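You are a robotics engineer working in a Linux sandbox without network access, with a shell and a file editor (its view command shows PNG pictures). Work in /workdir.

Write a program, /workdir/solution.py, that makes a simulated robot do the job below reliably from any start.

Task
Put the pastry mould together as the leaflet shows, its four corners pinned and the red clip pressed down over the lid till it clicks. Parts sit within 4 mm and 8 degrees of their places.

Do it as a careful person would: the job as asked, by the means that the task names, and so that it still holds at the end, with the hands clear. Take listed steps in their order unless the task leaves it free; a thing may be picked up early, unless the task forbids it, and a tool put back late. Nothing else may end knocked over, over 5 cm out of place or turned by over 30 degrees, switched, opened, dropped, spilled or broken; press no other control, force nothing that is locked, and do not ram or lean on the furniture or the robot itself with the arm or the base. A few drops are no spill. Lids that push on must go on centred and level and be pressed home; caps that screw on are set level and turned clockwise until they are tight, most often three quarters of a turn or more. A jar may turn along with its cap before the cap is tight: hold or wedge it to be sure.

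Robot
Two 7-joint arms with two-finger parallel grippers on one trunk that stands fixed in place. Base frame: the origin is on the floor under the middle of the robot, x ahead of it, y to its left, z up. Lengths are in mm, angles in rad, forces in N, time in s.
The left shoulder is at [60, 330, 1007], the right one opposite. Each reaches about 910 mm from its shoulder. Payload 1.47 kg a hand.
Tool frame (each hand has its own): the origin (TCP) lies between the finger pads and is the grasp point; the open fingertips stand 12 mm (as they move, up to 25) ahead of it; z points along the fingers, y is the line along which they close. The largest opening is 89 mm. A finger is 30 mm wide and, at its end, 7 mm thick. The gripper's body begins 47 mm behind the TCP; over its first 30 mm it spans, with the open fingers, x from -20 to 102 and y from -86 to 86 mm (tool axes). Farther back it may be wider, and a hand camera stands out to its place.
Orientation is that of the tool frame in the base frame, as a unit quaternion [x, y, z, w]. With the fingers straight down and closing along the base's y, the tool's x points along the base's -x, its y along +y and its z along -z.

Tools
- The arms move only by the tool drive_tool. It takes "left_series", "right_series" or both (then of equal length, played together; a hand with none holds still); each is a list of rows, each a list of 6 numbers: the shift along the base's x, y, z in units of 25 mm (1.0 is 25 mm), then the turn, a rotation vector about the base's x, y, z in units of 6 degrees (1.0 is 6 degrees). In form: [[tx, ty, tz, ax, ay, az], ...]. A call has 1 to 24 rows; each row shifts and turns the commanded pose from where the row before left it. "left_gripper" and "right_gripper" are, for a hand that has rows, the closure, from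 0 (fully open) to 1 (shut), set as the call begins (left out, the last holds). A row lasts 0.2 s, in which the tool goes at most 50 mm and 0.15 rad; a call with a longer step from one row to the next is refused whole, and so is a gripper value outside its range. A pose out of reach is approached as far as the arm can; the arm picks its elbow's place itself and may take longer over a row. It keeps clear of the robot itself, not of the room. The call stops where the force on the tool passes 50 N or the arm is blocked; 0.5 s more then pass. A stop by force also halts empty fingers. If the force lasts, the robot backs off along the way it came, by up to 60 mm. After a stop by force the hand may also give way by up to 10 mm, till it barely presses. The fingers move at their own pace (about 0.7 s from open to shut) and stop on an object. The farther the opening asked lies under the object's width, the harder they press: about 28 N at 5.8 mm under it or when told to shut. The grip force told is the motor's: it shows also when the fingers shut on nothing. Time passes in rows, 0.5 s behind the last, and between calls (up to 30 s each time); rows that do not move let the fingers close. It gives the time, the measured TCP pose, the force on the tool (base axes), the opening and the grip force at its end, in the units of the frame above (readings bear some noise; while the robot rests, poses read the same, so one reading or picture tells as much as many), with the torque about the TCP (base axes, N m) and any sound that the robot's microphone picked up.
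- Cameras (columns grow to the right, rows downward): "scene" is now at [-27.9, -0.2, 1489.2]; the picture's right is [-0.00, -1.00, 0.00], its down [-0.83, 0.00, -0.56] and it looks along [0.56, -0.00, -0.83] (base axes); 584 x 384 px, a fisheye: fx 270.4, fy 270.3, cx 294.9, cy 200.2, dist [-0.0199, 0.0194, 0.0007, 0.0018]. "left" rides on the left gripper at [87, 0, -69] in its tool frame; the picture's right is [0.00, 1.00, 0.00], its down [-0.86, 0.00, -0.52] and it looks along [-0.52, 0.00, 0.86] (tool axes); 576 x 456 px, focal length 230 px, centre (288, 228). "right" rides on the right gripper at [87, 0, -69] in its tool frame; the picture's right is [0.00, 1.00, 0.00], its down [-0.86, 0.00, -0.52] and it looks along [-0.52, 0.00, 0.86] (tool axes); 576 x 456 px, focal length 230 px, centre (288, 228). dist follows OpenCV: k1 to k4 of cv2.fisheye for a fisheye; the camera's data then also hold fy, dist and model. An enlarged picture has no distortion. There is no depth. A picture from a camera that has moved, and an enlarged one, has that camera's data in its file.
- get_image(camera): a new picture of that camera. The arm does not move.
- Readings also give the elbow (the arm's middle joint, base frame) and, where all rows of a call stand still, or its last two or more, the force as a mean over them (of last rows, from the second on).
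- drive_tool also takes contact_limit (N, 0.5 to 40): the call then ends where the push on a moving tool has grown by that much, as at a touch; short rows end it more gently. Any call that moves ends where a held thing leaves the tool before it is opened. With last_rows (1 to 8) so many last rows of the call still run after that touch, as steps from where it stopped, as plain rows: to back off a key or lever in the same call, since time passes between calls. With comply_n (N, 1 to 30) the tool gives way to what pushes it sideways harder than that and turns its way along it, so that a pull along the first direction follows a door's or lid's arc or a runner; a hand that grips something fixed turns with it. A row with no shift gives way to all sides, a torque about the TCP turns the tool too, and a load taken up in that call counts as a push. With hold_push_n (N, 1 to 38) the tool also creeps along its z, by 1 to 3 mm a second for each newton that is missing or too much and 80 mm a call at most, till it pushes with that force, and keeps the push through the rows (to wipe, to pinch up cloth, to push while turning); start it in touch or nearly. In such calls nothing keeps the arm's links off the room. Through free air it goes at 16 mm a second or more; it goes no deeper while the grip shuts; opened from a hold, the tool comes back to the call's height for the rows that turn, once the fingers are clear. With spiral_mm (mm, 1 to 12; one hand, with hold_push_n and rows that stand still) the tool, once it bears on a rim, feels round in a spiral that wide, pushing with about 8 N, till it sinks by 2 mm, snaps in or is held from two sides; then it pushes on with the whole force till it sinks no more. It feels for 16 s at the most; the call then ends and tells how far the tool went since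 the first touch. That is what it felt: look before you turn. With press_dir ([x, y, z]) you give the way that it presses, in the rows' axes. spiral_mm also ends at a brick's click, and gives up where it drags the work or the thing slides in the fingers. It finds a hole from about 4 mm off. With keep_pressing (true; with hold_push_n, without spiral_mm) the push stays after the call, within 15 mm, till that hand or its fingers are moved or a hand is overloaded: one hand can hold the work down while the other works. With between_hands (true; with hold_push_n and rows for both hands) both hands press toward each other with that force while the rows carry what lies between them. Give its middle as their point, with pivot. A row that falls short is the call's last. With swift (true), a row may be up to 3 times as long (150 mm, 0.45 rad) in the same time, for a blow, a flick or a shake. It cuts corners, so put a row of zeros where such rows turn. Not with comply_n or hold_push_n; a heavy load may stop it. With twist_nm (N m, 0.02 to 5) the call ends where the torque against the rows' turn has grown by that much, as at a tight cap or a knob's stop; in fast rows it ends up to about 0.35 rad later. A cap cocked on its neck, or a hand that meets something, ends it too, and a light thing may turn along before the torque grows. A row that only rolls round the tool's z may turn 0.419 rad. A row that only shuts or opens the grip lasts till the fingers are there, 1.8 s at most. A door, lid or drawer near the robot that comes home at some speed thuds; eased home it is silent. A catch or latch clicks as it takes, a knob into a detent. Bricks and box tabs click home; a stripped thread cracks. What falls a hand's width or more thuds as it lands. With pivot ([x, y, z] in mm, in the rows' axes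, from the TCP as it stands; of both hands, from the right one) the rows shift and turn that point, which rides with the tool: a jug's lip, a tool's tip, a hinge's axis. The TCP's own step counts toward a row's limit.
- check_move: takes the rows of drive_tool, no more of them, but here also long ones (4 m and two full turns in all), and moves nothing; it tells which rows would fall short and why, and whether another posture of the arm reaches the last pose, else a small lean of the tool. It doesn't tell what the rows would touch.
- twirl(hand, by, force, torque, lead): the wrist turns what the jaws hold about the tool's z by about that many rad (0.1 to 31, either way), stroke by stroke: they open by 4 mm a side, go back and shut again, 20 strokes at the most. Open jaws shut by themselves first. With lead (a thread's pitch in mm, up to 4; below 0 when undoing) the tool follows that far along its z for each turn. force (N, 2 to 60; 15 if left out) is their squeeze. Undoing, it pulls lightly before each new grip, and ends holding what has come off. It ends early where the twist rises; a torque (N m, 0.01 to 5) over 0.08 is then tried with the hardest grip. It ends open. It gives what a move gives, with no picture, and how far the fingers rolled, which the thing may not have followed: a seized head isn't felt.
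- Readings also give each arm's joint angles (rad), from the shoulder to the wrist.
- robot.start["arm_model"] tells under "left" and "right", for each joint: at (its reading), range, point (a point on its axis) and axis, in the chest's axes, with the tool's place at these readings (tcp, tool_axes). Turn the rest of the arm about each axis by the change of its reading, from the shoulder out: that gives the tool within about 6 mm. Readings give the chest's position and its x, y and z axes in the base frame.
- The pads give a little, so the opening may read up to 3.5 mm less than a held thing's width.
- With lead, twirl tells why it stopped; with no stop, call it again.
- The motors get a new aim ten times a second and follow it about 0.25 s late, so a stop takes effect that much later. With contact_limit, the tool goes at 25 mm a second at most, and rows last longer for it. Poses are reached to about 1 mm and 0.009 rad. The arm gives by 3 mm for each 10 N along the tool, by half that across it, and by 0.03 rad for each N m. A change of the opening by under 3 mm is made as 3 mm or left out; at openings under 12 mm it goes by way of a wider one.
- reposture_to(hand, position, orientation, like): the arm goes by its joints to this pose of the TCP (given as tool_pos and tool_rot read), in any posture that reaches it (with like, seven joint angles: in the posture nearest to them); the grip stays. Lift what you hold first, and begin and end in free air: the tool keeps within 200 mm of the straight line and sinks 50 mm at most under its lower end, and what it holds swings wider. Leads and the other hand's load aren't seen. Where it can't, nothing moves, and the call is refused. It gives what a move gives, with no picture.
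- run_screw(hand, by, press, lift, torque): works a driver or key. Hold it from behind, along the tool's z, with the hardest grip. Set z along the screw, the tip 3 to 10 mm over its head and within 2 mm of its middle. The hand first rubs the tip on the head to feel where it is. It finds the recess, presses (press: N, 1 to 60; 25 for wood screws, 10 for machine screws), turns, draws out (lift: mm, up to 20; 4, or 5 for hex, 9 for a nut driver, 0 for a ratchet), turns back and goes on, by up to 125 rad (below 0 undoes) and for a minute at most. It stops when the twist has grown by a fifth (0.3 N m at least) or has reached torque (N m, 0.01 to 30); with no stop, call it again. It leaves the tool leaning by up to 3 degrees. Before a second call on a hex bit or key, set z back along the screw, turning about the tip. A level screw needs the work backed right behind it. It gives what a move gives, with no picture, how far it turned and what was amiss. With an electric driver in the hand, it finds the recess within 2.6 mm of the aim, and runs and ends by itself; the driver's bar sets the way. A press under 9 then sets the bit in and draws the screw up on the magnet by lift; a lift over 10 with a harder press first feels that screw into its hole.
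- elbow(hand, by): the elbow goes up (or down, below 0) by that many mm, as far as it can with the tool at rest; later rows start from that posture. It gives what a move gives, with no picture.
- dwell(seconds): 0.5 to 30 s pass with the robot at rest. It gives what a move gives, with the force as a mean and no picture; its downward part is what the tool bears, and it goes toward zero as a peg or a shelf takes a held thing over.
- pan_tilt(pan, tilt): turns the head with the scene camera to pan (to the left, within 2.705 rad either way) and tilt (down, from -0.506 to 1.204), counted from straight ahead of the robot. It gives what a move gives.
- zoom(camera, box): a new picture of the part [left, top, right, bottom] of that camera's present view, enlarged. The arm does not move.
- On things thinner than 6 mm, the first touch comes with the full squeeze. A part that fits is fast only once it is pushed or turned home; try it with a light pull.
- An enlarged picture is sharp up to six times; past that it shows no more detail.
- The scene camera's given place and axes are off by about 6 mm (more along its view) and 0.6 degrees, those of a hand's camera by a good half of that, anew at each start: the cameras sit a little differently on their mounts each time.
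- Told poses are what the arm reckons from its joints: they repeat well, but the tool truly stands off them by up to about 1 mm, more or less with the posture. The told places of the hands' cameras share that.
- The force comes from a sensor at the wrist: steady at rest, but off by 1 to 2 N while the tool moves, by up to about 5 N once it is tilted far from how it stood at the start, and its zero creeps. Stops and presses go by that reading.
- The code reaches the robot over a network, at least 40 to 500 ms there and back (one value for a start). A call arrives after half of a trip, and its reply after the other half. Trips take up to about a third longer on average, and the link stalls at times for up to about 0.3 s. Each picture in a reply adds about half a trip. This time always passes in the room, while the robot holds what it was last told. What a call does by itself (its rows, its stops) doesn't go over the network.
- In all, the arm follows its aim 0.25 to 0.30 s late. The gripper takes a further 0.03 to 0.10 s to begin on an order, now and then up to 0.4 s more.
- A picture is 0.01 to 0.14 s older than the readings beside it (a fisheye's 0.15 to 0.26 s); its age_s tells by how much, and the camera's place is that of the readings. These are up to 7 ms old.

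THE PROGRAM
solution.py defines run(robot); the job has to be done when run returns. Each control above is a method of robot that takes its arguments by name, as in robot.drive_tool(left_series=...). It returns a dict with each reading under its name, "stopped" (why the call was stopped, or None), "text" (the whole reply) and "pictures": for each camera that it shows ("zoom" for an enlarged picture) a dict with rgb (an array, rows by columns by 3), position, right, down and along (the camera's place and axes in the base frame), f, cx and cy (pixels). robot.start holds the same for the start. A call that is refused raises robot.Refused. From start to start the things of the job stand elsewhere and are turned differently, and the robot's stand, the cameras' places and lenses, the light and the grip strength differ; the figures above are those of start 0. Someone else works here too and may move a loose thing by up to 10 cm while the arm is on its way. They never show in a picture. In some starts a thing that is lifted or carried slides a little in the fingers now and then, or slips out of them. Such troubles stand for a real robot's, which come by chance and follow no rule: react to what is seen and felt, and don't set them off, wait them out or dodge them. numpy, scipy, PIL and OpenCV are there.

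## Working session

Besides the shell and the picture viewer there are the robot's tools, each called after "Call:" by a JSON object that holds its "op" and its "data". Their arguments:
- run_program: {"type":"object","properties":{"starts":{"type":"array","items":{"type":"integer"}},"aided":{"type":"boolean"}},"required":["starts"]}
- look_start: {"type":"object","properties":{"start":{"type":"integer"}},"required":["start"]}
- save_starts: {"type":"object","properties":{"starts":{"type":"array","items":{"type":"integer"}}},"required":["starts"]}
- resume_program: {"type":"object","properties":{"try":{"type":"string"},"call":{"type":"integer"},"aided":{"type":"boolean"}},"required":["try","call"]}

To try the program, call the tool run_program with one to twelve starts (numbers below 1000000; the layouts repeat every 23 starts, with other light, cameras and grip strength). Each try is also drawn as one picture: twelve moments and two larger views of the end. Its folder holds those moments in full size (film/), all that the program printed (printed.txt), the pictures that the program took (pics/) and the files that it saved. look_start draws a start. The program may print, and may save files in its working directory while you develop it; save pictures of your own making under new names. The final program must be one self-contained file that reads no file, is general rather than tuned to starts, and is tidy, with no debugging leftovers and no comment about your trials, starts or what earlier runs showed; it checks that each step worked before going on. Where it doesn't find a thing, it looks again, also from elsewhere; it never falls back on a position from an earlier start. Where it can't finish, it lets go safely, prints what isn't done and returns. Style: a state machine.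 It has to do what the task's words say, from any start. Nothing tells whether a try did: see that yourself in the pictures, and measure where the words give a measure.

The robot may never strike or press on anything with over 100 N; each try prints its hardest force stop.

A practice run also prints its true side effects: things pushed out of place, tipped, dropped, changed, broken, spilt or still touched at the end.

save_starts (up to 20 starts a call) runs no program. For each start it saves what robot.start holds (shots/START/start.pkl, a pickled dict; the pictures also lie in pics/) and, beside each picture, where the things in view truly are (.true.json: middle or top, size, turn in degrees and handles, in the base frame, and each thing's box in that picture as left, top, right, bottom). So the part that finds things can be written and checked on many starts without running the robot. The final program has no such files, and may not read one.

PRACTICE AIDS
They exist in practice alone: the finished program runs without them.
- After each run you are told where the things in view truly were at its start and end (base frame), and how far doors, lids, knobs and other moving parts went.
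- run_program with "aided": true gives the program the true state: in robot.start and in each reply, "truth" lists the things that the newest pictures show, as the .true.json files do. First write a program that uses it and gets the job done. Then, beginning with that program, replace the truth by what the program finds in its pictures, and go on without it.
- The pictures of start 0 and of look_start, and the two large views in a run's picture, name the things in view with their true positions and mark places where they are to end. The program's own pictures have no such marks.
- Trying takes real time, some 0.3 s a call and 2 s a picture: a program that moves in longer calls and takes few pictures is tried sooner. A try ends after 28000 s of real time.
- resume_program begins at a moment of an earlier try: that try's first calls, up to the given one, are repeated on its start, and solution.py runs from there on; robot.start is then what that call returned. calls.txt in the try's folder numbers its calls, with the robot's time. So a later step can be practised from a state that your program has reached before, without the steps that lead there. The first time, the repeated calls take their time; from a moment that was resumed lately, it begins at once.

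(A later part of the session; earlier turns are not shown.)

```bash
cd /workdir; cat dev/src/40_search.py
```

```text
# ---------------------------------------------------------------- searching the worktop

CELL, LEVEL, BINS, RIM = 2.5, 4.0, 12, 24
BASES = (SOLE, WALL_BOARD, LID_BOARD)


def evidence(view, table):
    """Pictures of how firmly an edge of each level direction, or each colour, shows near a pixel."""
    power = np.hypot(view.grain[..., 0], view.grain[..., 1])
    angle = 0.5 * np.arctan2(view.grain[..., 1], view.grain[..., 0])
    nx, ny = np.cos(angle), np.sin(angle)
    v, u = np.indices(angle.shape, np.float32)
    ridge = np.ones(angle.shape, bool)
    for side in (-1, 1):
        ridge &= power >= view.sample(power, np.dstack([u + side * nx, v + side * ny]))
    T = view.T
    slant = -(nx * (u - view.middle[0]) + ny * (v - view.middle[1])) / view.f
    normal = np.dstack([nx, ny, slant]) @ T[:3, :3].T
    heading = np.arctan2(normal[..., 0], -normal[..., 1]) / math.pi * BINS
    firm = ridge * power / (power + 0.04 ** 2)
    scale = view.f * max(-T[2, 2], 0.5) / (T[2, 3] - table - 30)
    disc = cv2.getStructuringElement(cv2.MORPH_ELLIPSE, (2 * round(2.2 * scale) + 1,) * 2)
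    maps = []
    for b in range(BINS):
        off = np.abs((heading - b + BINS / 2) % BINS - BINS / 2)
        near = cv2.dilate((255 * firm * ramp(off, 1.5, 0.7)).astype(np.uint8), disc)
        clutter = cv2.blur(near, (round(24 * scale),) * 2)
        maps.append(cv2.subtract(near, clutter // 3 * 2))
    maps += [cv2.dilate(colour, disc) for colour in view.colours]
    clear = np.full(angle.shape, 255, np.uint8)
    for hand in view.hands:
        for solid in hand.shape.solids:
            pixels, q = view.project(apply(hand.T, solid.skin(100)))
            if q[:, 2].min() > 5:
                cv2.fillConvexPoly(clear, cv2.convexHull(pixels.astype(np.int32)), 0)
    clear = cv2.erode(clear, disc)
    maps = np.dstack(maps + [clear]) & clear[..., None]
    return [np.ascontiguousarray(maps[..., k:k + 4]) for k in range(0, maps.shape[2], 4)]


class Relief:
    """What several pictures agree on, over a piece of the worktop, level by level."""

    def __init__(self, views, table, low, high):
        self.views, self.table, self.low = views, table, np.array(low, float)
        self.size = np.ceil((np.array(high) - low) / CELL).astype(int)
        self.maps = [evidence(view, table) for view in views]
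        self.levels = {}

    def level(self, k):
        if k not in self.levels:
            nx, ny = self.size + 2 * RIM
            total = np.zeros((5, nx, ny, 4), np.uint16)
            for view, maps in zip(self.views, self.maps):
                into = inv(view.T)
                corner = apply(into, (*(self.low - RIM * CELL), self.table + k * LEVEL))
                lens = np.array([[view.f, 0, view.middle[0]], [0, view.f, view.middle[1]], [0, 0, 1]])
                H = lens @ np.column_stack([into[:3, 1] * CELL, into[:3, 0] * CELL, corner])
                for part, image in zip(total, maps):
                    part += cv2.warpPerspective(image, H, (ny, nx),
                                                flags=cv2.WARP_INVERSE_MAP | cv2.INTER_NEAREST)
            total = np.moveaxis(total, 3, 1).reshape(20, nx, ny)
            self.levels[k] = (total[:-1] * (255 / (total[-1] + np.float32(90)))).astype(np.uint8)
        return self.levels[k]

    def search(self, shape, rest, count):
        """The likeliest poses of the shape when it rests so, each with a score from 0 to 1."""
        points, headings, paints = features(shape, rest)
        levels = [self.level(k) for k in np.rint(points[:, 2] / LEVEL).astype(int)]
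        span = (shape.symmetry or 1) if abs(rest[2, 2]) > 0.99 else 360
        reach = np.hypot(points[:, 0], points[:, 1]).max()
        yaws = np.linspace(0, span, math.ceil(span / min(15, 4.5 / reach / DEG)), False)
        nx, ny = self.size
        best, best_yaw = np.zeros((nx, ny), np.uint16), np.zeros((nx, ny), np.float32)
        for yaw in yaws:
            cells = np.rint(apply(turn(Z, yaw), points)[:, :2] / CELL).astype(int) + RIM
            channels = np.where(paints < 0, np.rint((headings + yaw) / 180 * BINS) % BINS, BINS + paints)
            score = np.zeros((nx, ny), np.uint16)
            for level, channel, (i, j) in zip(levels, channels.astype(int), cells):
                part = level[channel, max(i, 0):max(i + nx, 0), max(j, 0):max(j + ny, 0)]
                score[max(-i, 0):, max(-j, 0):][:part.shape[0], :part.shape[1]] += part
            best_yaw[score > best] = yaw
            np.maximum(best, score, out=best)
        found, clear = [], round((120 if shape in BASES else min(22, 0.8 * reach)) / CELL)
        for _ in range(count):
            i, j = np.unravel_index(best.argmax(), best.shape)
            place = pose((*(self.low + CELL * np.array([i, j])), self.table))
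            found.append((best[i, j] / 255 / len(points), place @ turn(Z, best_yaw[i, j]) @ rest))
            best[max(i - clear, 0):i + clear + 1, max(j - clear, 0):j + clear + 1] = 0
        return found


def features(shape, rest):
    """Level edges and coloured faces of a resting shape that show from above."""
    edges, faces = [], []
    for eye in ((0, 0, 400), (150, 0, 400), (-150, 0, 400), (0, 150, 400), (0, -150, 400)):
        seen = shape.outline(apply(inv(rest), eye))
        points, tangents, weight = seen.points, seen.tangents @ rest[:3, :3].T, seen.weight
        edges.append(np.column_stack([apply(rest, points), np.arctan2(tangents[:, 1], tangents[:, 0]) / DEG,
                                      -np.ones(len(points)), weight * (np.abs(tangents[:, 2]) < 0.35)]))
        points, paints = shape.patches(apply(inv(rest), eye), rest[2, :3])
        faces.append(np.column_stack([apply(rest, points), np.zeros(len(points)), paints,
                                      1 / np.bincount(paints, minlength=1)[paints]]))
    rows = []
    for part, count in zip(map(np.concatenate, (edges, faces)), (30, 90) if shape is LEAFLET else (90, 30)):
        steps = np.cumsum(part[:, 5])
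        rows.append(part[np.searchsorted(steps, (np.arange(count) + 0.5) / count * steps[-1])])
    rows = np.concatenate(rows)
    return rows[:, :3], rows[:, 3], rows[:, 4]


def resting(shape, degrees, height=0):
    """The shape tipped by so much, its middle over the origin and its lowest point at that height."""
    T = turn(Y if shape is CLIP else X, degrees) @ pose(-shape.centre)
    return shifted(T, Z * (height - apply(T, shape.skin)[:, 2].min()))


TIPS = {LONG: (0, 92, -90), SHORT: (0, 93, -86), CHIMNEY: (0, 40, 86, 180), PIN: (0,), LID: (0,), CLIP: (0,)}
FALLEN = {PIN: (87,), LID: (157,), CLIP: (90,)}


def rests(shape, *tables):
    """The ways in which the shape may rest on the worktop or on a board."""
    if shape not in TIPS:
        return [np.eye(4)]
    return [resting(shape, tip, height) for table in tables or (TIPS, FALLEN)
            for tip in table.get(shape, ()) for height in (0, BOARD_HEIGHT)]


def squared(thing, rest, table):
    """The thing's pose, with the slope and the height that the rest gives it."""
    shape, up, now = thing.shape, rest[2, :3], thing.T[2, :3]
    if not shape.symmetry:
        up = np.array([*(math.hypot(*up[:2]) * unit(now[:2])), up[2]])
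    elif shape.symmetry == 180 and up[:2] @ now[:2] < 0:
        up = up * (-1, -1, 1)
    axis = np.cross(up, now)
    rot = thing.T[:3, :3] @ spin(unit(axis) * math.atan2(np.linalg.norm(axis), up @ now))
    return pose((*thing.centre[:2], table + apply(rest, shape.centre)[2]), rot) @ pose(-shape.centre)


def levelled(T, before):
    """A round thing's pose, rolled so that its y axis is level if it lies, else as it was before."""
    return frame(T[:3, 3], np.cross(Z, T[:3, 2]) if 10 < tilt_of(T) < 170 else before[:3, 1], T[:3, 2])


def twins(shape, T):
    """The pose, and the one that looks much like it."""
    return [T, T @ turn(Z, 180)] if shape in (LONG, SHORT, LID_BOARD) else [T]


SETTLE = (5, 4, 3, 2.5, 2, 1.5)
RESTING = np.array([8, 8, 4, 6 * DEG, 6 * DEG, 8 * DEG])
SQUARE = np.array([4, 4, 0.15, 0.15 * DEG, 0.15 * DEG, 4 * DEG])
FLAT = np.array([15, 15, 0.05, 0.01 * DEG, 0.01 * DEG, 10 * DEG])


def merit(views, thing, others=()):
    """How well the pictures bear the thing out, from 0 to 1."""
    share, amount = agreement(views, thing, others)
    return share * (0.35 + 0.65 * colouring(views, thing, others)) * min(1, amount / 40)


def enough(shape):
    """The merit from which a thing is believed; the bare mould's rim alone looks rather like the lid."""
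    return {PIN: 0.24, LID: 0.45}.get(shape, 0.3)


def best_fit(views, shape, guesses, others, spread=None):
    """Each guess fitted to the pictures, as (merit, thing), the best first."""
    spread = (FLAT if shape in BASES else RESTING) if spread is None else spread
    tried = []
    for T in guesses:
        thing = Thing(shape, T)
        fit(views, [thing], SETTLE, [spread], others)
        tried.append((merit(views, thing, others), thing))
    return sorted(tried, key=lambda entry: -entry[0])


def refit(views, thing, moves, others, spread):
    """Fit the thing where it is thought to be, or after one of the moves if that is clearly better."""
    worth, fitted = best_fit(views, thing.shape, [thing.T], others, spread)[0]
    rival, moved = best_fit(views, thing.shape, scan(views, thing, moves, others), others, spread)[0]
    doubt = 0.04 + 4 / (agreement(views, moved, others)[1] + 1)
    if rival > max(worth + doubt, enough(thing.shape)):
        worth, fitted = rival, moved
    thing.T = fitted.T
    return worth


def settle(views, thing, others, table):
    """A thing that seems to rest nearly flat is taken to rest flat, unless the pictures gainsay it."""
    def distance(T):
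        return abs(apply(T, thing.shape.centre)[2] - thing.centre[2]) / 5 + apart(T, thing.T)[1] / 10

    T = min((squared(thing, rest, table) for rest in rests(thing.shape)), key=distance)
    if thing.shape in TIPS and distance(T) < 1.3:
        worth, flat = best_fit(views, thing.shape, [T], others, SQUARE)[0]
        if worth > (0.6 if thing.shape is PIN else 0.82) * merit(views, thing, others):
            thing.T = flat.T


def clashes(thing, others, table):
    """Whether the thing would stick in the worktop or take up another thing's room."""
    skin = thing.skin
    if skin[:, 2].min() < table - 6:
        return True
    for other in others:
        gap = np.linalg.norm(other.centre - thing.centre)
        if gap < other.shape.radius + thing.shape.radius:
            distance = bulk_of([other], 1).distance(skin)
            if other.shape in BASES:
                if (distance < -2.5).mean() > 0.1 or distance.min() < -5:
                    return True
            elif (distance < 4).mean() > 0.3 or gap < 10:
                return True
    return False


def polish(views, shape, guesses, others):
    """The best fit near the guesses; a thing that fits poorly may be propped up on something."""
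    worth, thing = best_fit(views, shape, [twin for T in guesses for twin in twins(shape, T)], others)[0]
    if shape in TIPS and tilt_of(thing.T) > 20 and 0.15 < worth < 0.5:
        axes = (X, Z) if shape.symmetry else [unit(np.cross(thing.T[2, :3], Z))]
        guesses = [T @ pose(shape.centre) @ turn(axis, a) @ pose(-shape.centre)
                   for T in twins(shape, thing.T) for axis in axes for a in (-22, -11, 11, 22)]
        worth, thing = max([(worth, thing), best_fit(views, shape, guesses, others)[0]], key=lambda e: e[0])
    return worth, thing


def find(relief, shape, count, known, ways, hints=()):
    """Up to count things of this shape that rest in one of these ways, the best first."""
    guesses = sorted((guess for rest in ways for guess in relief.search(shape, rest, count + 3)),
                     key=lambda guess: -guess[0])
    guesses = [T for _, T in guesses if not clashes(Thing(shape, T), known, relief.table)]
    guesses = [twin for T in [*hints, *guesses[:5 * count + 3]] for twin in twins(shape, T)]
    found = []
    for worth, thing in best_fit(relief.views, shape, guesses, known):
        if len(found) < count and worth > 0.6 * enough(shape) and not clashes(thing, known + found, relief.table):
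            worth, thing = polish(relief.views, shape, [thing.T], known + found)
            if worth > enough(shape) and not clashes(thing, known + found, relief.table):
                settle(relief.views, thing, known, relief.table)
                thing.T = thing.T if shape.symmetry else levelled(thing.T, np.eye(4))
                found.append(thing)
    return found


def find_leaflet(relief):
    """The leaflet stands at the back, with bare wood before its foot."""
    return Thing(LEAFLET, relief.search(LEAFLET, np.eye(4), 1)[0][1])


class Worktop:
    """A map of the worktop."""

    def __init__(self, relief):
        level = relief.level(0)[BINS:, RIM:-RIM, RIM:-RIM]
        wood = ndimage.binary_opening(level[COLOURS.index("wood")] > 110, iterations=4)
        top = ndimage.binary_closing(np.pad(wood | (level[COLOURS.index("green")] > 128), 12), iterations=12)
        self.low = relief.low - 12 * CELL
        self.inside = ndimage.distance_transform_edt(ndimage.binary_fill_holes(top)) * CELL

    def lookup(self, chart, points):
        cells = (np.asarray(points)[..., :2] - self.low) / CELL
        return ndimage.map_coordinates(chart, np.moveaxis(cells, -1, 0), order=0)

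    def inset(self, points):
        """How far the points lie inside the worktop's edges."""
        return self.lookup(self.inside, points)

    def clearance(self, points, things):
        """How far the points lie from the ground that the things cover."""
        free = np.ones(self.inside.shape, np.uint8)
        for thing in things:
            cells = (thing.skin[:, 1::-1] - self.low[::-1]) / CELL
            cv2.fillConvexPoly(free, cv2.convexHull(np.rint(cells).astype(np.int32)), 0)
        return self.lookup(cv2.distanceTransform(free, cv2.DIST_L2, 5) * CELL, points)
```

```bash
cd /workdir; cat dev/src/50_robot.py
```

```text
# ---------------------------------------------------------------- the robot

HOVER, LIFT, RELEASE = 70, 45, 11
TRAVEL_HEIGHTS = np.array([105, 150, 190, 240, 300])


class Trouble(Exception):
    """Things are not as they were thought to be."""


class Refusal(Trouble):
    """The robot would not carry out a call."""


def between(A, B, count):
    """Poses along the straight way from A to B, B included."""
    twist = rotvec(B[:3, :3] @ A[:3, :3].T)
    return [pose(A[:3, 3] + u * (B[:3, 3] - A[:3, 3]), spin(u * twist) @ A[:3, :3])
            for u in np.arange(1, count + 1) / count]


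def backed(T, by):
    """The tool pose, drawn back along its fingers."""
    return T @ pose((0, 0, -by))


class Rig:
    """The robot, and what it knows of the things on the worktop."""

    def __init__(self, robot):
        self.robot, self.readings = robot, dict(robot.start)
        self.left, self.right = self.arms = Arm(self, "left", 1), Arm(self, "right", -1)
        self.head, self.lens = Mount(6, 0.6), robot.start["pictures"]["scene"]
        self.table, self.worktop = WORKTOP, None
        self.things = [Thing(UNSEEN, pose((0, 0, WORKTOP)))]

    def call(self, control, **arguments):
        try:
            reply = getattr(self.robot, control)(**arguments)
        except self.robot.Refused as refusal:
            raise Refusal(f"{control} was refused: {refusal}") from refusal
        self.readings.update(reply)
        for arm in self.arms:
            if arm.held:
                arm.held.T = arm.T @ arm.hold
        return reply

    def other(self, arm):
        return self.right if arm is self.left else self.left

    def hazard(self, points, load):
        """How much harm the load could do, or come to, if it fell at each of these points."""
        reach = 50 + 0.6 * load.shape.radius
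        mould = [thing for thing in self.things if thing.shape is SOLE and thing is not load]
        return (ramp(self.worktop.clearance(points, mould), reach, 0)
                + 2 * ramp(self.worktop.inset(points), reach, 0))

    def face_worktop(self):
        self.call("pan_tilt", pan=0, tilt=0.9)
        self.lens = self.call("get_image", camera="scene")["pictures"]["scene"]

    def zoom(self, camera, mount, middle, half, size):
        half = np.minimum(half, np.array(size) / 2)
        middle = np.clip(middle, half, size - half)
        box_ = [float(v) for v in (*(middle - half), *(middle + half))]
        picture = self.call("zoom", camera=camera, box=box_)["pictures"]["zoom"]
        return View(picture, mount, [piece for arm in self.arms for piece in arm.body()])

    def glance(self, point, half=150):
        """An enlarged picture from the head, of what lies within half of the point."""
        lens = self.lens
        q = apply(inv(pose_of(lens)), point)
        angle = math.atan2(math.hypot(q[0], q[1]), q[2])
        bent = angle * np.polyval([*lens["dist"][::-1], 1], angle ** 2)
        middle = np.array([lens["cx"], lens["cy"]]) + lens["f"] * bent * unit(q[:2])
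        size = lens["rgb"].shape[1::-1]
        half = max(lens["f"] * half / np.linalg.norm(q), size[0] / 12)
        return self.zoom("scene", self.head, middle, np.array([half, half]), size)

    def leeway(self, tool, gap, things):
        """How much room the hand would have to spare among the things and over the worktop."""
        hand = hand_shape(round(gap))
        points = apply(tool, hand.skin)
        return (np.minimum(distances(points, things), points[:, 2] - self.table) - hand.margin).min()


class Arm:
    """One arm with its hand and camera. hold is the pose of the held thing in the tool frame."""

    def __init__(self, rig, side, sign):
        self.rig, self.side, self.sign = rig, side, sign
        start = rig.robot.start
        chest = pose(start["chest position"], np.array(start["chest axes"]).T)
        self.chain = Chain(start["arm_model"][side], chest)
        self.lens, self.mount = start["pictures"][side], Mount(3.5, 0.35)
        self.camera = inv(self.T) @ pose_of(self.lens)
        self.aim = self.T
        self.held = self.hold = self.width = None
        self.home = downward((250, sign * 640, 1050), 180 + sign * 20)

    def read(self, name):
        return self.rig.readings[f"{self.side}_{name}"]

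    @property
    def T(self):
        return pose(self.read("tool_pos"), Rotation.from_quat(self.read("tool_rot")).as_matrix())

    @property
    def q(self):
        return np.array(self.read("joint angles"))

    @property
    def gap(self):
        return self.read("finger_gap")

    def limbs(self, q):
        joints = self.chain.forward(q[None])[1][0]
        return [Thing(shape, frame(joints[a], (0.3, 1, 0.2), joints[b] - joints[a]))
                for shape, a, b in ((FOREARM, 3, 5), (UPPER_ARM, 1, 3))]

    def body(self):
        return [Thing(hand_shape(round(self.gap)), self.T)] + self.limbs(self.q)

    def look(self, point, half):
        """An enlarged picture from the hand, of what lies within half of the point."""
        lens, q = self.lens, apply(inv(self.T @ self.camera), point)
        size, scale = np.array(lens["rgb"].shape[1::-1]), lens["f"] / max(q[2], 20)
        middle = np.array([lens["cx"], lens["cy"]]) + scale * q[:2]
        return self.rig.zoom(self.side, self.mount, middle,
                             size * np.clip(scale * half / size[1], 1 / 12, 1 / 2), size)

    def move(self, control, goal, **arguments):
        """Make one moving call. True if a touch ended it."""
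        stopped = self.rig.call(control, **arguments)["stopped"]
        off, turned = apart(goal, self.T)
        loaded = np.linalg.norm(self.read("ft_force")) > 3
        self.aim = goal if not stopped and (loaded or off < 1.3 and turned < 0.6) else self.T
        if self.held and self.gap < self.width - max(1.3, 0.2 * self.width):
            name, self.held = self.held.shape.name, None
            raise Trouble(f"the {name} slipped out of the {self.side} hand")
        if stopped and "as much as was asked" not in stopped:
            raise Trouble(f"the {self.side} arm was stopped: {stopped}")
        return bool(stopped)

    def rows(self, goal, count, **options):
        """Go to the goal in so many equal rows. True if a touch ended them."""
        row = np.concatenate([(goal[:3, 3] - self.aim[:3, 3]) / 25,
                              rotvec(goal[:3, :3] @ self.aim[:3, :3].T) / (6 * DEG)]) / count
        return self.move("drive_tool", goal, **{f"{self.side}_series": [row.tolist()] * count}, **options)

    def drive(self, goal, step=40.0, limit=None):
        """Go straight to the goal, or till the push has grown by limit. True after such a touch."""
        if max(apart(goal, self.aim)) < 0.01:
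            return False
        options = {"contact_limit": limit} if limit else {}
        for _ in range(2):
            off, turned = apart(goal, self.aim)
            count = max(1, math.ceil(max(off / step, turned / min(7, 1.5 * step))))
            way = between(self.aim, goal, count)
            for first in range(0, count, 24):
                if self.rows(way[first:first + 24][-1], len(way[first:first + 24]), **options):
                    return True
            if apart(goal, self.T)[0] < 5:
                return False
        raise Trouble(f"the {self.side} arm does not get to where it should")

    def trim(self, goal, point):
        """Take up what the point, which rides with the tool, is left beside its place at the goal."""
        for _ in range(2):
            error = (apply(goal, point) - apply(self.T, point)) * (1, 1, 0)
            if np.linalg.norm(error) > 0.45:
                self.aim = shifted(goal, -error)
                self.rows(goal, 1)

    def feel(self, goal, slow=8.0, limit=5.0):
        """Go to the goal, the last stretch slowly. True if a touch came first."""
        way = goal[:3, 3] - self.aim[:3, 3]
        if np.linalg.norm(way) > slow + 3 and self.drive(shifted(goal, -slow * unit(way)), 5, limit):
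            return True
        return self.drive(goal, 1.5, limit)

    def push_down(self, force):
        """Press down with this force for a moment. True if that made something click."""
        self.rows(self.aim, 8, hold_push_n=force, press_dir=[0, 0, -1])
        self.aim = self.T
        return any(sound in self.rig.readings["text"] for sound in ("click", "snap"))

    def open(self, gap):
        self.held = None
        if abs(gap - self.gap) > 1.5:
            closure = float(np.clip(1 - gap / FULL_GAP, 0, 1))
            self.rows(self.aim, 2, **{f"{self.side}_gripper": closure})

    def seize(self, thing, grip):
        """Shut on the thing; a wrong opening means that it is not what was caught."""
        self.open(0)
        if not max(1.3, grip.width - 4.5) < self.gap < grip.width + 2.5:
            self.open(self.gap + RELEASE)
            raise Trouble(f"the {self.side} hand did not close rightly on the {thing.shape.name}")
        self.held, self.hold, self.width = thing, inv(grip.T), self.gap
        thing.T = self.T @ self.hold

    def draw_back(self):
        options = [backed(self.aim, HOVER), shifted(self.aim, HOVER * Z), backed(self.aim, 30)]
        for T, room in zip(options, self.chain.onward(self.q, options)[1]):
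            if room > -0.05:
                self.drive(T, 12)
                return

    def let_go(self):
        self.open(self.width + RELEASE)
        self.draw_back()

    def obstacles(self):
        return [thing for thing in self.rig.things if thing is not self.held] + self.rig.other(self).body()

    def extent(self):
        """Points on the hand and its load, in the tool frame, and their margins."""
        hand = hand_shape(round(self.gap))
        load = apply(self.hold, self.held.shape.skin[::3]) if self.held else np.zeros((0, 3))
        return np.concatenate([hand.skin, load]), np.concatenate([hand.margin, np.zeros(len(load))])

    def leeway(self, tools, floor=0):
        """The least room to spare, for the hand and its load, at each of the tool poses."""
        things, (skin, margin) = self.obstacles(), self.extent()
        ways = (apply(tool, skin) for tool in tools)
        return np.array([(np.minimum(distances(points, things), points[:, 2] - self.rig.table - floor)
                          - margin).min() for points in ways])

    def height(self, tool):
        """How high the hand and its load would be over the worktop."""
        return apply(tool, self.extent()[0])[:, 2].min() - self.rig.table

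    def straight_is_clear(self, A, B):
        """Whether the straight way is nowhere much tighter than at its ends."""
        off, turned = apart(A, B)
        spare = self.leeway([A] + between(A, B, math.ceil(max(off / 20, turned / 8, 1))))
        return spare.min() >= min(spare[0], spare[-1], 12) - 1

    def swing_is_clear(self, start, end):
        count = math.ceil(np.abs(end - start).max() / 0.1) + 2
        spare = self.leeway(self.chain.forward(np.linspace(start, end, count))[0], 70)
        return spare.min() >= max(8, min(spare[0], spare[-1], 28) - 3)

    def overhead(self, tool, posture, height):
        """A pose over this one, drawn in if need be, with hand and load that high, and its posture."""
        rise = height - self.height(tool)
        if rise <= 1:
            return tool, posture
        inward = unit((self.chain.shoulder - tool[:3, 3]) * (1, 1, 0))
        options = [shifted(tool, rise * (Z + k * inward)) for k in (0, 0.25, 0.5, 0.8, -0.3, 1.3)]
        options += [backed(tool, rise / max(-tool[2, 2], 0.5))]
        postures, rooms = self.chain.onward(posture, options)
        return next(((T, q) for least in (0.01, -0.08) for T, q, room in zip(options, postures, rooms)
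                     if room > least and self.straight_is_clear(tool, T)), None)

    def swing(self, goal, q, splits=3):
        """Go by the joints; a way that the robot refuses is taken in halves."""
        try:
            self.move("reposture_to", goal, hand=self.side, position=goal[:3, 3].tolist(), like=q.tolist(),
                      orientation=Rotation.from_matrix(goal[:3, :3]).as_quat().tolist())
        except Refusal:
            if not splits:
                raise
            halfway = (self.q + q) / 2
            self.swing(self.chain.forward(halfway[None])[0][0], halfway, splits - 1)
            self.swing(goal, q, splits - 1)
        if apart(goal, self.T)[0] > 8:
            raise Trouble(f"the {self.side} arm does not get to where it should")

    def detours(self, first, last):
        """Lists of stops between two postures, the best first; a load goes round the mould if it can."""
        middle = downward((380, self.sign * 300, self.rig.table + 340), 180)
        plain = [[], [(middle, self.chain.postures([middle])[0][0])]]
        if not self.held or self.held.shape is SOLE:
            return plain
        load = apply(self.hold, self.held.shape.centre)
        start, end = (apply(T, load) for T in self.chain.forward(np.array([first, last]))[0])
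        sole = next(thing for thing in self.rig.things if thing.shape is SOLE)
        reach = np.array([64, 118, 0]) + 50 + 0.6 * self.held.shape.radius
        ring = [sole.centre + reach * (x, y, 0) for x, y in ((0, 1), (1, 1), (1, 0), (1, -1), (0, -1))]

        def cost(way):
            legs = zip((start, *way), (*way, end))
            return sum(math.dist(a[:2], b[:2]) * (1 + 8 * self.rig.hazard(np.linspace(a, b, 20), self.held).mean())
                       + 80 for a, b in legs)

        ways = sorted((way for count in range(3) for way in itertools.permutations(ring, count)), key=cost)
        detours = []
        for way in itertools.takewhile(len, ways[:4]):
            along = np.cumsum([math.dist(a[:2], b[:2]) for a, b in zip((start, *way), (*way, end))])
            guides = first + np.outer(along[:-1] / along[-1], last - first)
            tools = np.array([shifted(T, [*(point - apply(T, load))[:2], 0])
                              for T, point in zip(self.chain.forward(guides)[0], way)])
            postures, miss = self.chain.solve(tools, guides, 15)
            if self.chain.room(postures, miss).min() > 0.03:
                detours.append(list(zip(tools, postures)))
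        return detours + plain

    def route(self, goal, straight=130):
        """Stops on the way to the goal: straight if that is near and clear, else over everything.

        Each stop is a pose, with the posture to swing to or with None for a straight move.
        """
        (off, turned), posture = apart(self.aim, goal), self.chain.postures([goal])[0][0]
        if (off < straight and turned < 30 and np.abs(posture - self.q).max() < 0.8 + off / 500
                and self.straight_is_clear(self.aim, goal)):
            return [(goal, None)]
        leaving = functools.cache(lambda height: self.overhead(self.aim, self.q, height))
        arriving = functools.cache(lambda height: self.overhead(goal, posture, height))
        for heights in sorted(itertools.product(TRAVEL_HEIGHTS, repeat=2), key=max):
            first, last = leaving(heights[0]), arriving(heights[1])
            for detour in self.detours(first[1], last[1]) if first and last else ():
                stops = [first, *detour, last]
                if all(self.swing_is_clear(a[1], b[1]) for a, b in zip(stops, stops[1:])):
                    return [(first[0], None), *stops[1:], (goal, None)]
        return None

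    def follow(self, route):
        for stop, posture in route:
            if posture is None:
                self.drive(stop)
            else:
                self.swing(stop, posture)

    def travel(self, goal, **options):
        route = self.route(goal, **options)
        if not route:
            raise Trouble(f"the {self.side} arm finds no clear way")
        self.follow(route)

    def park(self):
        if apart(self.T, self.home)[0] > 30:
            self.travel(self.home)

    def viewpoint(self, point, distance, yaw, slant):
        """A tool pose from which the camera sees the point, toward yaw and slant degrees off plumb."""
        inward = unit((self.chain.shoulder - point) * (1, 1, 0))
        options = []
        for pull, swerve in itertools.product((0, 0.2, 0.4, 0.6), (0, 25, -25, 50, -50)):
            heading = turn(Z, yaw + swerve)
            way = unit(apply(heading, (math.sin(slant * DEG), 0, -math.cos(slant * DEG))) - pull * inward)
            tool = frame((0, 0, 0), heading[:3, 1], way) @ turn(Y, 13)
            options.append(shifted(tool, point - distance * way - apply(tool, self.camera[:3, 3])))
        room = self.chain.postures(options)[1]
        return next((T for T, r in zip(options, room) if r > 0.08 and self.leeway([T])[0] > 20), None)

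    def inspect(self, point, half, yaws, distance=260, slant=20):
        """Pictures of the point from each of these sides that the arm can get to."""
        views = []
        for yaw in yaws:
            tool = self.viewpoint(np.array(point, float), distance, yaw, slant)
            if tool is not None:
                self.travel(tool)
                views.append(self.look(point, half))
        return views
```

```bash
cd /workdir; cat dev/src/60_plan.py
```

```text
# ---------------------------------------------------------------- grips and plans

class Grip:
    """A way to hold a part.

    T is the tool's pose in the part's frame once it holds. pick is the pose in which it shuts:
    with a skew, the part turns into line as the fingers close. With feel, the fingertips find
    their depth by touch.
    """

    def __init__(self, tip, closing, approach, width, cost, skew=0, feel=False, spare=(22, 12, 7)):
        at_tip = frame(tip, closing, approach)
        self.T = backed(at_tip, tip_ahead(width))
        pivot = 0 if feel else 10
        self.pick = backed(backed(at_tip, pivot) @ turn(X, skew), tip_ahead(width) - pivot)
        self.width, self.skew, self.feel = width, skew, feel
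        self.cost = cost + (abs(skew) / 10) ** 1.3 * 1.5
        self.gaps = [min(width + more, FULL_GAP) for more in spare]


def pinches(corner, closing, down, width, tilts=(0,), skews=(0,), cost=0.0, **options):
    """Grips along down, tilted about the closing line so that no fingertip passes the corner."""
    closing, down = np.array(closing, float), np.array(down, float)
    return [Grip(np.array(corner) - down * 15 * abs(math.sin(tilt * DEG)), sign * closing,
                 spin(closing * tilt * DEG) @ down, width, cost + abs(tilt) / 15, skew, **options)
            for tilt in tilts for skew in skews for sign in (-1, 1)]


def round_grips(width, rows):
    """Grips on a round part: tilt from its axis, then height and depth of a pad's leading corner."""
    grips = []
    for tilt, height, depth in rows:
        approach = spin(-Y * tilt * DEG) @ -Z
        tip = np.array([depth, 0, height]) - 15 * unit(np.cross(approach, Y)) * np.sign(90 - tilt)
        grips += [Grip(tip, sign * Y, approach, width, tilt / 12, spare=(20, 12, 7)) for sign in (-1, 1)]
    return grips


def wall_grips(shape, offsets):
    """A standing wall is taken by its top edge, a lying one by the flange of its foot or by a knuckle."""
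    grips = []
    for x in offsets:
        grips += pinches((x, 0, 45), Y, -Z, 3, (0, 15, -15, 30, -30), (0, 10, -10, 20, -20), abs(x) / 30)
        for side in (-1, 1):
            grips += pinches((x, side * 2.2, 1.5), Z, -side * Y, 3, skews=(0, 10, -10, 18, -18, 26, -26),
                             cost=4 + abs(x) / 20, feel=True, spare=(12,))
    for (x, y, z), side, depth in itertools.product(HOLES[shape], (-1, 1), (3.7, 1.5)):
        grips += pinches((x + np.sign(x) * 9.3, y - side * depth, z), Z, -side * Y, 17.2,
                         (0, np.sign(x) * side * 4.5 * depth), (0, 10, -10), 8 + abs(x) / 20 - depth / 2,
                         spare=(14, 9))
    return grips


GRIPS = {
    SOLE: [grip for x in (0, 15, -15) for grip in
           pinches((x, 0, 7.5), Y, -Z, 53, (0, 7, -7), cost=abs(x) / 8, feel=True, spare=(13,))],
    LONG: wall_grips(LONG, (0, 25, -25, 50, -50)),
    SHORT: wall_grips(SHORT, (0, 8, -8)) + [
        grip for side in (-1, 1) for depth in (3.5, 2) for grip in
        pinches((0, -side * depth, 22), X, -side * Y, 66, (0, 15, -15, 30, -30), cost=5 - depth / 2,
                spare=(16, 10))],
    PIN: round_grips(11, [(0, 62, 15), (15, 67, 12), (45, 72, 4.3)])
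    + pinches((-2.2, 0, 27), Y, -X, 4, cost=5, feel=True, spare=(16, 10))
    + pinches((-3.8, 0, 68), Y, -X, 10.7, cost=3, spare=(16, 10, 6)),
    LID: pinches((0, 0, 11), Y, -Z, 10.8, (0, 12, -12, 24, -24))
    + pinches((0, 0, 10.5), X, -Z, 63.4, (0, 12, -12, 22, -22), cost=1, spare=(16, 10))
    + pinches((0, 0, 5.3), Y, Z, 61.4, (0, 15, -15), cost=4, spare=(14, 9)),
    CLIP: pinches((0, 0, 92), Y, -Z, 27.6, (0, 12, -12))
    + pinches((0, 0, 92), X, -Z, 14, (0, 12, -12), cost=2)
    + [grip for side in (-1, 1) for end in (-1, 1) for grip in
       pinches((side * 4, end * 51, 35), Y, side * X, 3, (0, 20, -20), cost=4)],
    CHIMNEY: round_grips(26.5, [(0, 21, 15), (18, 28, 12), (42, 35.5, 10.5), (50, 38, 10.5)])
    + pinches((0, 0, 11), Y, Z, 14.6, (0, 20, -20), cost=3) + pinches((6, 0, -4.5), Y, X, 14.6, cost=3)
    + pinches((8, 0, 21), Y, X, 26.5, (0, 20, -20), cost=3, spare=(20, 12, 7))
    + pinches((8, 0, 18), Z, X, 36, cost=5, spare=(16, 9)),
}


def symmetries(shape):
    return [turn(Z, a) for a in range(0, 360, shape.symmetry or 15)]


def strain(arm, tools):
    """What each row of tool poses costs the arm; infinite where it cannot pass through them."""
    tools = np.array(tools)
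    q, room = arm.chain.postures(tools.reshape(-1, 4, 4))
    q, room = q.reshape(*tools.shape[:2], 7), room.reshape(tools.shape[:2]).min(1)
    smooth = np.abs(q - q[:, :1]).max((1, 2)) < 1.0
    return np.where((room > 0.025) & smooth, 8 * np.maximum(0, 0.3 - room), np.inf)


def lean_of(tool):
    return 180 - tilt_of(tool)


class Pick:
    """How an arm is to take a part that lies as T says."""

    def __init__(self, arm, grip, symmetry, cost):
        self.arm, self.grip, self.symmetry, self.cost = arm, grip, symmetry, cost
        self.gap = grip.gaps[0]

    def tool(self, part):
        return part.T @ self.symmetry @ self.grip.pick


class Planner:
    """Finds grips, places and meetings that are in reach and clear of everything."""

    def __init__(self, rig):
        self.rig = rig

    def fits(self, tool, gap, part, things, spare, depths=(0, 12, 30, HOVER)):
        """Whether the open hand can come in along its fingers to this pose at the part."""
        firm = [thing for thing in things if thing.shape in BASES or thing is part]
        loose = [thing for thing in things if thing not in firm]
        hand = hand_shape(round(gap))
        for depth in depths:
            points = apply(backed(tool, depth), hand.skin)
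            if ((distances(points, loose) - hand.margin).min() < spare
                    or self.rig.leeway(backed(tool, depth), gap, firm) < 0):
                return False
        return True

    def opening(self, pick, part, spare):
        """The widest of the grip's openings with which the part can be taken, or None."""
        grip, tool, things = pick.grip, pick.tool(part), self.rig.things
        others = [thing for thing in things if thing is not part]
        if self.rig.leeway(tool, grip.width, others) < 0:
            return None
        if grip.skew:
            points = apply(tool @ inv(grip.T), part.shape.skin)
            bases = [thing for thing in others if thing.shape in BASES]
            if min(distances(points, bases).min(), points[:, 2].min() - self.rig.table) < -3:
                return None
        if grip.feel:
            tool = backed(tool, 3.5)
        return next((gap for gap in grip.gaps if self.fits(tool, gap, part, things, spare)), None)

    def picks(self, part):
        """The ways in which an arm can reach the part, the cheapest first."""
        picks = [Pick(arm, grip, symmetry, grip.cost) for arm in self.rig.arms
                 for grip in GRIPS[part.shape] for symmetry in symmetries(part.shape)
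                 if np.linalg.norm(part.centre - arm.chain.shoulder) < 920]
        picks = [pick for pick in picks if lean_of(pick.tool(part)) < 53]
        for arm in self.rig.arms:
            own = [pick for pick in picks if pick.arm is arm]
            tools = [pick.tool(part) for pick in own]
            rows = [(T, backed(T, HOVER), shifted(T, LIFT * Z)) for T in tools]
            for pick, tool, cost in zip(own, tools, strain(arm, rows) if own else ()):
                pick.cost += cost + lean_of(tool) / 30 + 0.4 * abs(tool[0, 0])
        return sorted((pick for pick in picks if pick.cost < np.inf), key=lambda pick: pick.cost)

    def place(self, arm, part, hold, width, goals, rise=60):
        """The cheapest (cost, pose) among the goals at which the arm can set the part down, or None."""
        poses = [goal @ symmetry for goal in goals for symmetry in symmetries(part.shape)]
        tools = [T @ inv(hold) for T in poses]
        keep = [k for k, tool in enumerate(tools) if lean_of(tool) < 53]
        if not keep:
            return None
        costs = strain(arm, [(tools[k], shifted(tools[k], rise * Z), backed(tools[k], HOVER)) for k in keep])
        costs += [lean_of(tools[k]) / 15 + abs(tools[k][0, 0]) + max(0, -tools[k][0, 0]) for k in keep]
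        others = [thing for thing in self.rig.things if thing is not part]
        for spare in (3, 0.5):
            for index in np.argsort(costs)[:np.isfinite(costs).sum()][:40]:
                tool = tools[keep[index]]
                if (self.rig.leeway(tool, width, others) > -0.5
                        and self.fits(tool, min(width + RELEASE, FULL_GAP), None, others, spare, (0, 15))):
                    return costs[index], poses[keep[index]]
        return None

    def meeting_points(self, part):
        """Points in reach of both hands, low over worktop that is as bare as can be, the best first."""
        rig = self.rig
        points = np.array(list(itertools.product(range(360, 621, 20), range(-320, 321, 20), [rig.table])))
        others = [thing for thing in rig.things if thing is not part and thing.shape not in BASES[1:]]
        far = np.max([np.linalg.norm((points - arm.chain.shoulder)[:, :2], axis=1) for arm in rig.arms], 0)
        cost = (4 * rig.hazard(points, part) + ramp(rig.worktop.clearance(points, others), 150, 0)
                + ramp(far, 600, 800) + np.linalg.norm(points - part.centre, axis=1) / 600)
        chosen = []
        for height in (190, 230, 260):
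            chosen.append(points[cost.argmin()] + height * Z)
            cost[np.linalg.norm(points - points[cost.argmin()], axis=1) < 70] += 1
        return chosen + [np.array([430, 0, rig.table + 260])]

    def meeting(self, giver, part, hold, width, goals):
        """Where the part can pass to the other hand for its goal: (giver's tool pose, taker's grip)."""
        taker, options = self.rig.other(giver), []
        if part.shape is SOLE:
            return None
        giving = [Thing(hand_shape(round(width + RELEASE)), inv(hold))]
        leaving = [Thing(giving[0].shape, backed(inv(hold), 25))]
        for grip in sorted(GRIPS[part.shape], key=lambda grip: grip.cost):
            if grip.skew or grip.feel or len(options) >= 4:
                continue
            hand = hand_shape(round(grip.gaps[0]))
            apart_by = min(distances(apply(backed(grip.T, depth), hand.skin), giving + leaving).min()
                           for depth in (0, 25, 50))
            if apart_by > 7 and self.place(taker, part, inv(grip.T), grip.width, goals):
                options.append((grip, grip.cost + 3 * max(0, 1 - apart_by / 35)))
        trials = []
        for (grip, cost), yaw, tip in itertools.product(options, range(0, 360, 20), (0, 20, -20)):
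            one, two = inv(hold)[:3, 2], grip.T[:3, 2]
            down = unit(one + two + 0.1 * np.cross(one, grip.T[:3, 1]))
            T = downward((0, 0, 0), yaw) @ turn(X, tip) @ inv(frame(part.shape.centre, one - two, down))
            if giver.sign * (T[:3, :3] @ (two - one))[1] > 0.3 * np.linalg.norm(two - one):
                trials.append((T, grip, cost + abs(tip) / 20))
        others = [thing for thing in self.rig.things if thing is not part]
        for point in self.meeting_points(part) if trials else ():
            gives = [shifted(T, point) @ inv(hold) for T, _, _ in trials]
            takes = [shifted(T, point) @ grip.T for T, grip, _ in trials]
            costs = (strain(giver, [(T, backed(T, HOVER)) for T in gives])
                     + strain(taker, [(T, backed(T, HOVER)) for T in takes]) + [cost for _, _, cost in trials])
            for k in np.argsort(costs)[:np.isfinite(costs).sum()]:
                limbs = [arm.limbs(arm.chain.postures([T])[0][0]) for arm, T in ((giver, gives[k]), (taker, takes[k]))]
                if (distances(np.concatenate([limb.skin for limb in limbs[0]]), limbs[1], 80).min() > 60
                        and min(self.rig.leeway(T, FULL_GAP, others) for T in (gives[k], takes[k])) > 25):
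                    return gives[k], trials[k][1]
        return None

    def pick(self, part, onward):
        """The cheapest way to take the part after which onward(pick) gives a cost, or None."""
        picks, known, best = self.picks(part), {}, None
        for spare, penalty in ((4, 0), (1.2, 3)):
            for pick in picks:
                if best and pick.cost + penalty >= best[0] - 0.5:
                    break
                key = (pick.arm.side, pick.grip.T.tobytes())
                if known.get(key, 0) is None:
                    continue
                gap = self.opening(pick, part, spare)
                if gap is None:
                    continue
                if key not in known:
                    known[key] = onward(pick)
                if known[key] is not None:
                    cost = pick.cost + penalty + known[key] + (pick.grip.gaps[0] - gap) / 8
                    if not best or cost < best[0]:
                        best = cost, pick, gap
        if not best:
            return None
        best[1].gap = best[2]
        return best[1]
```

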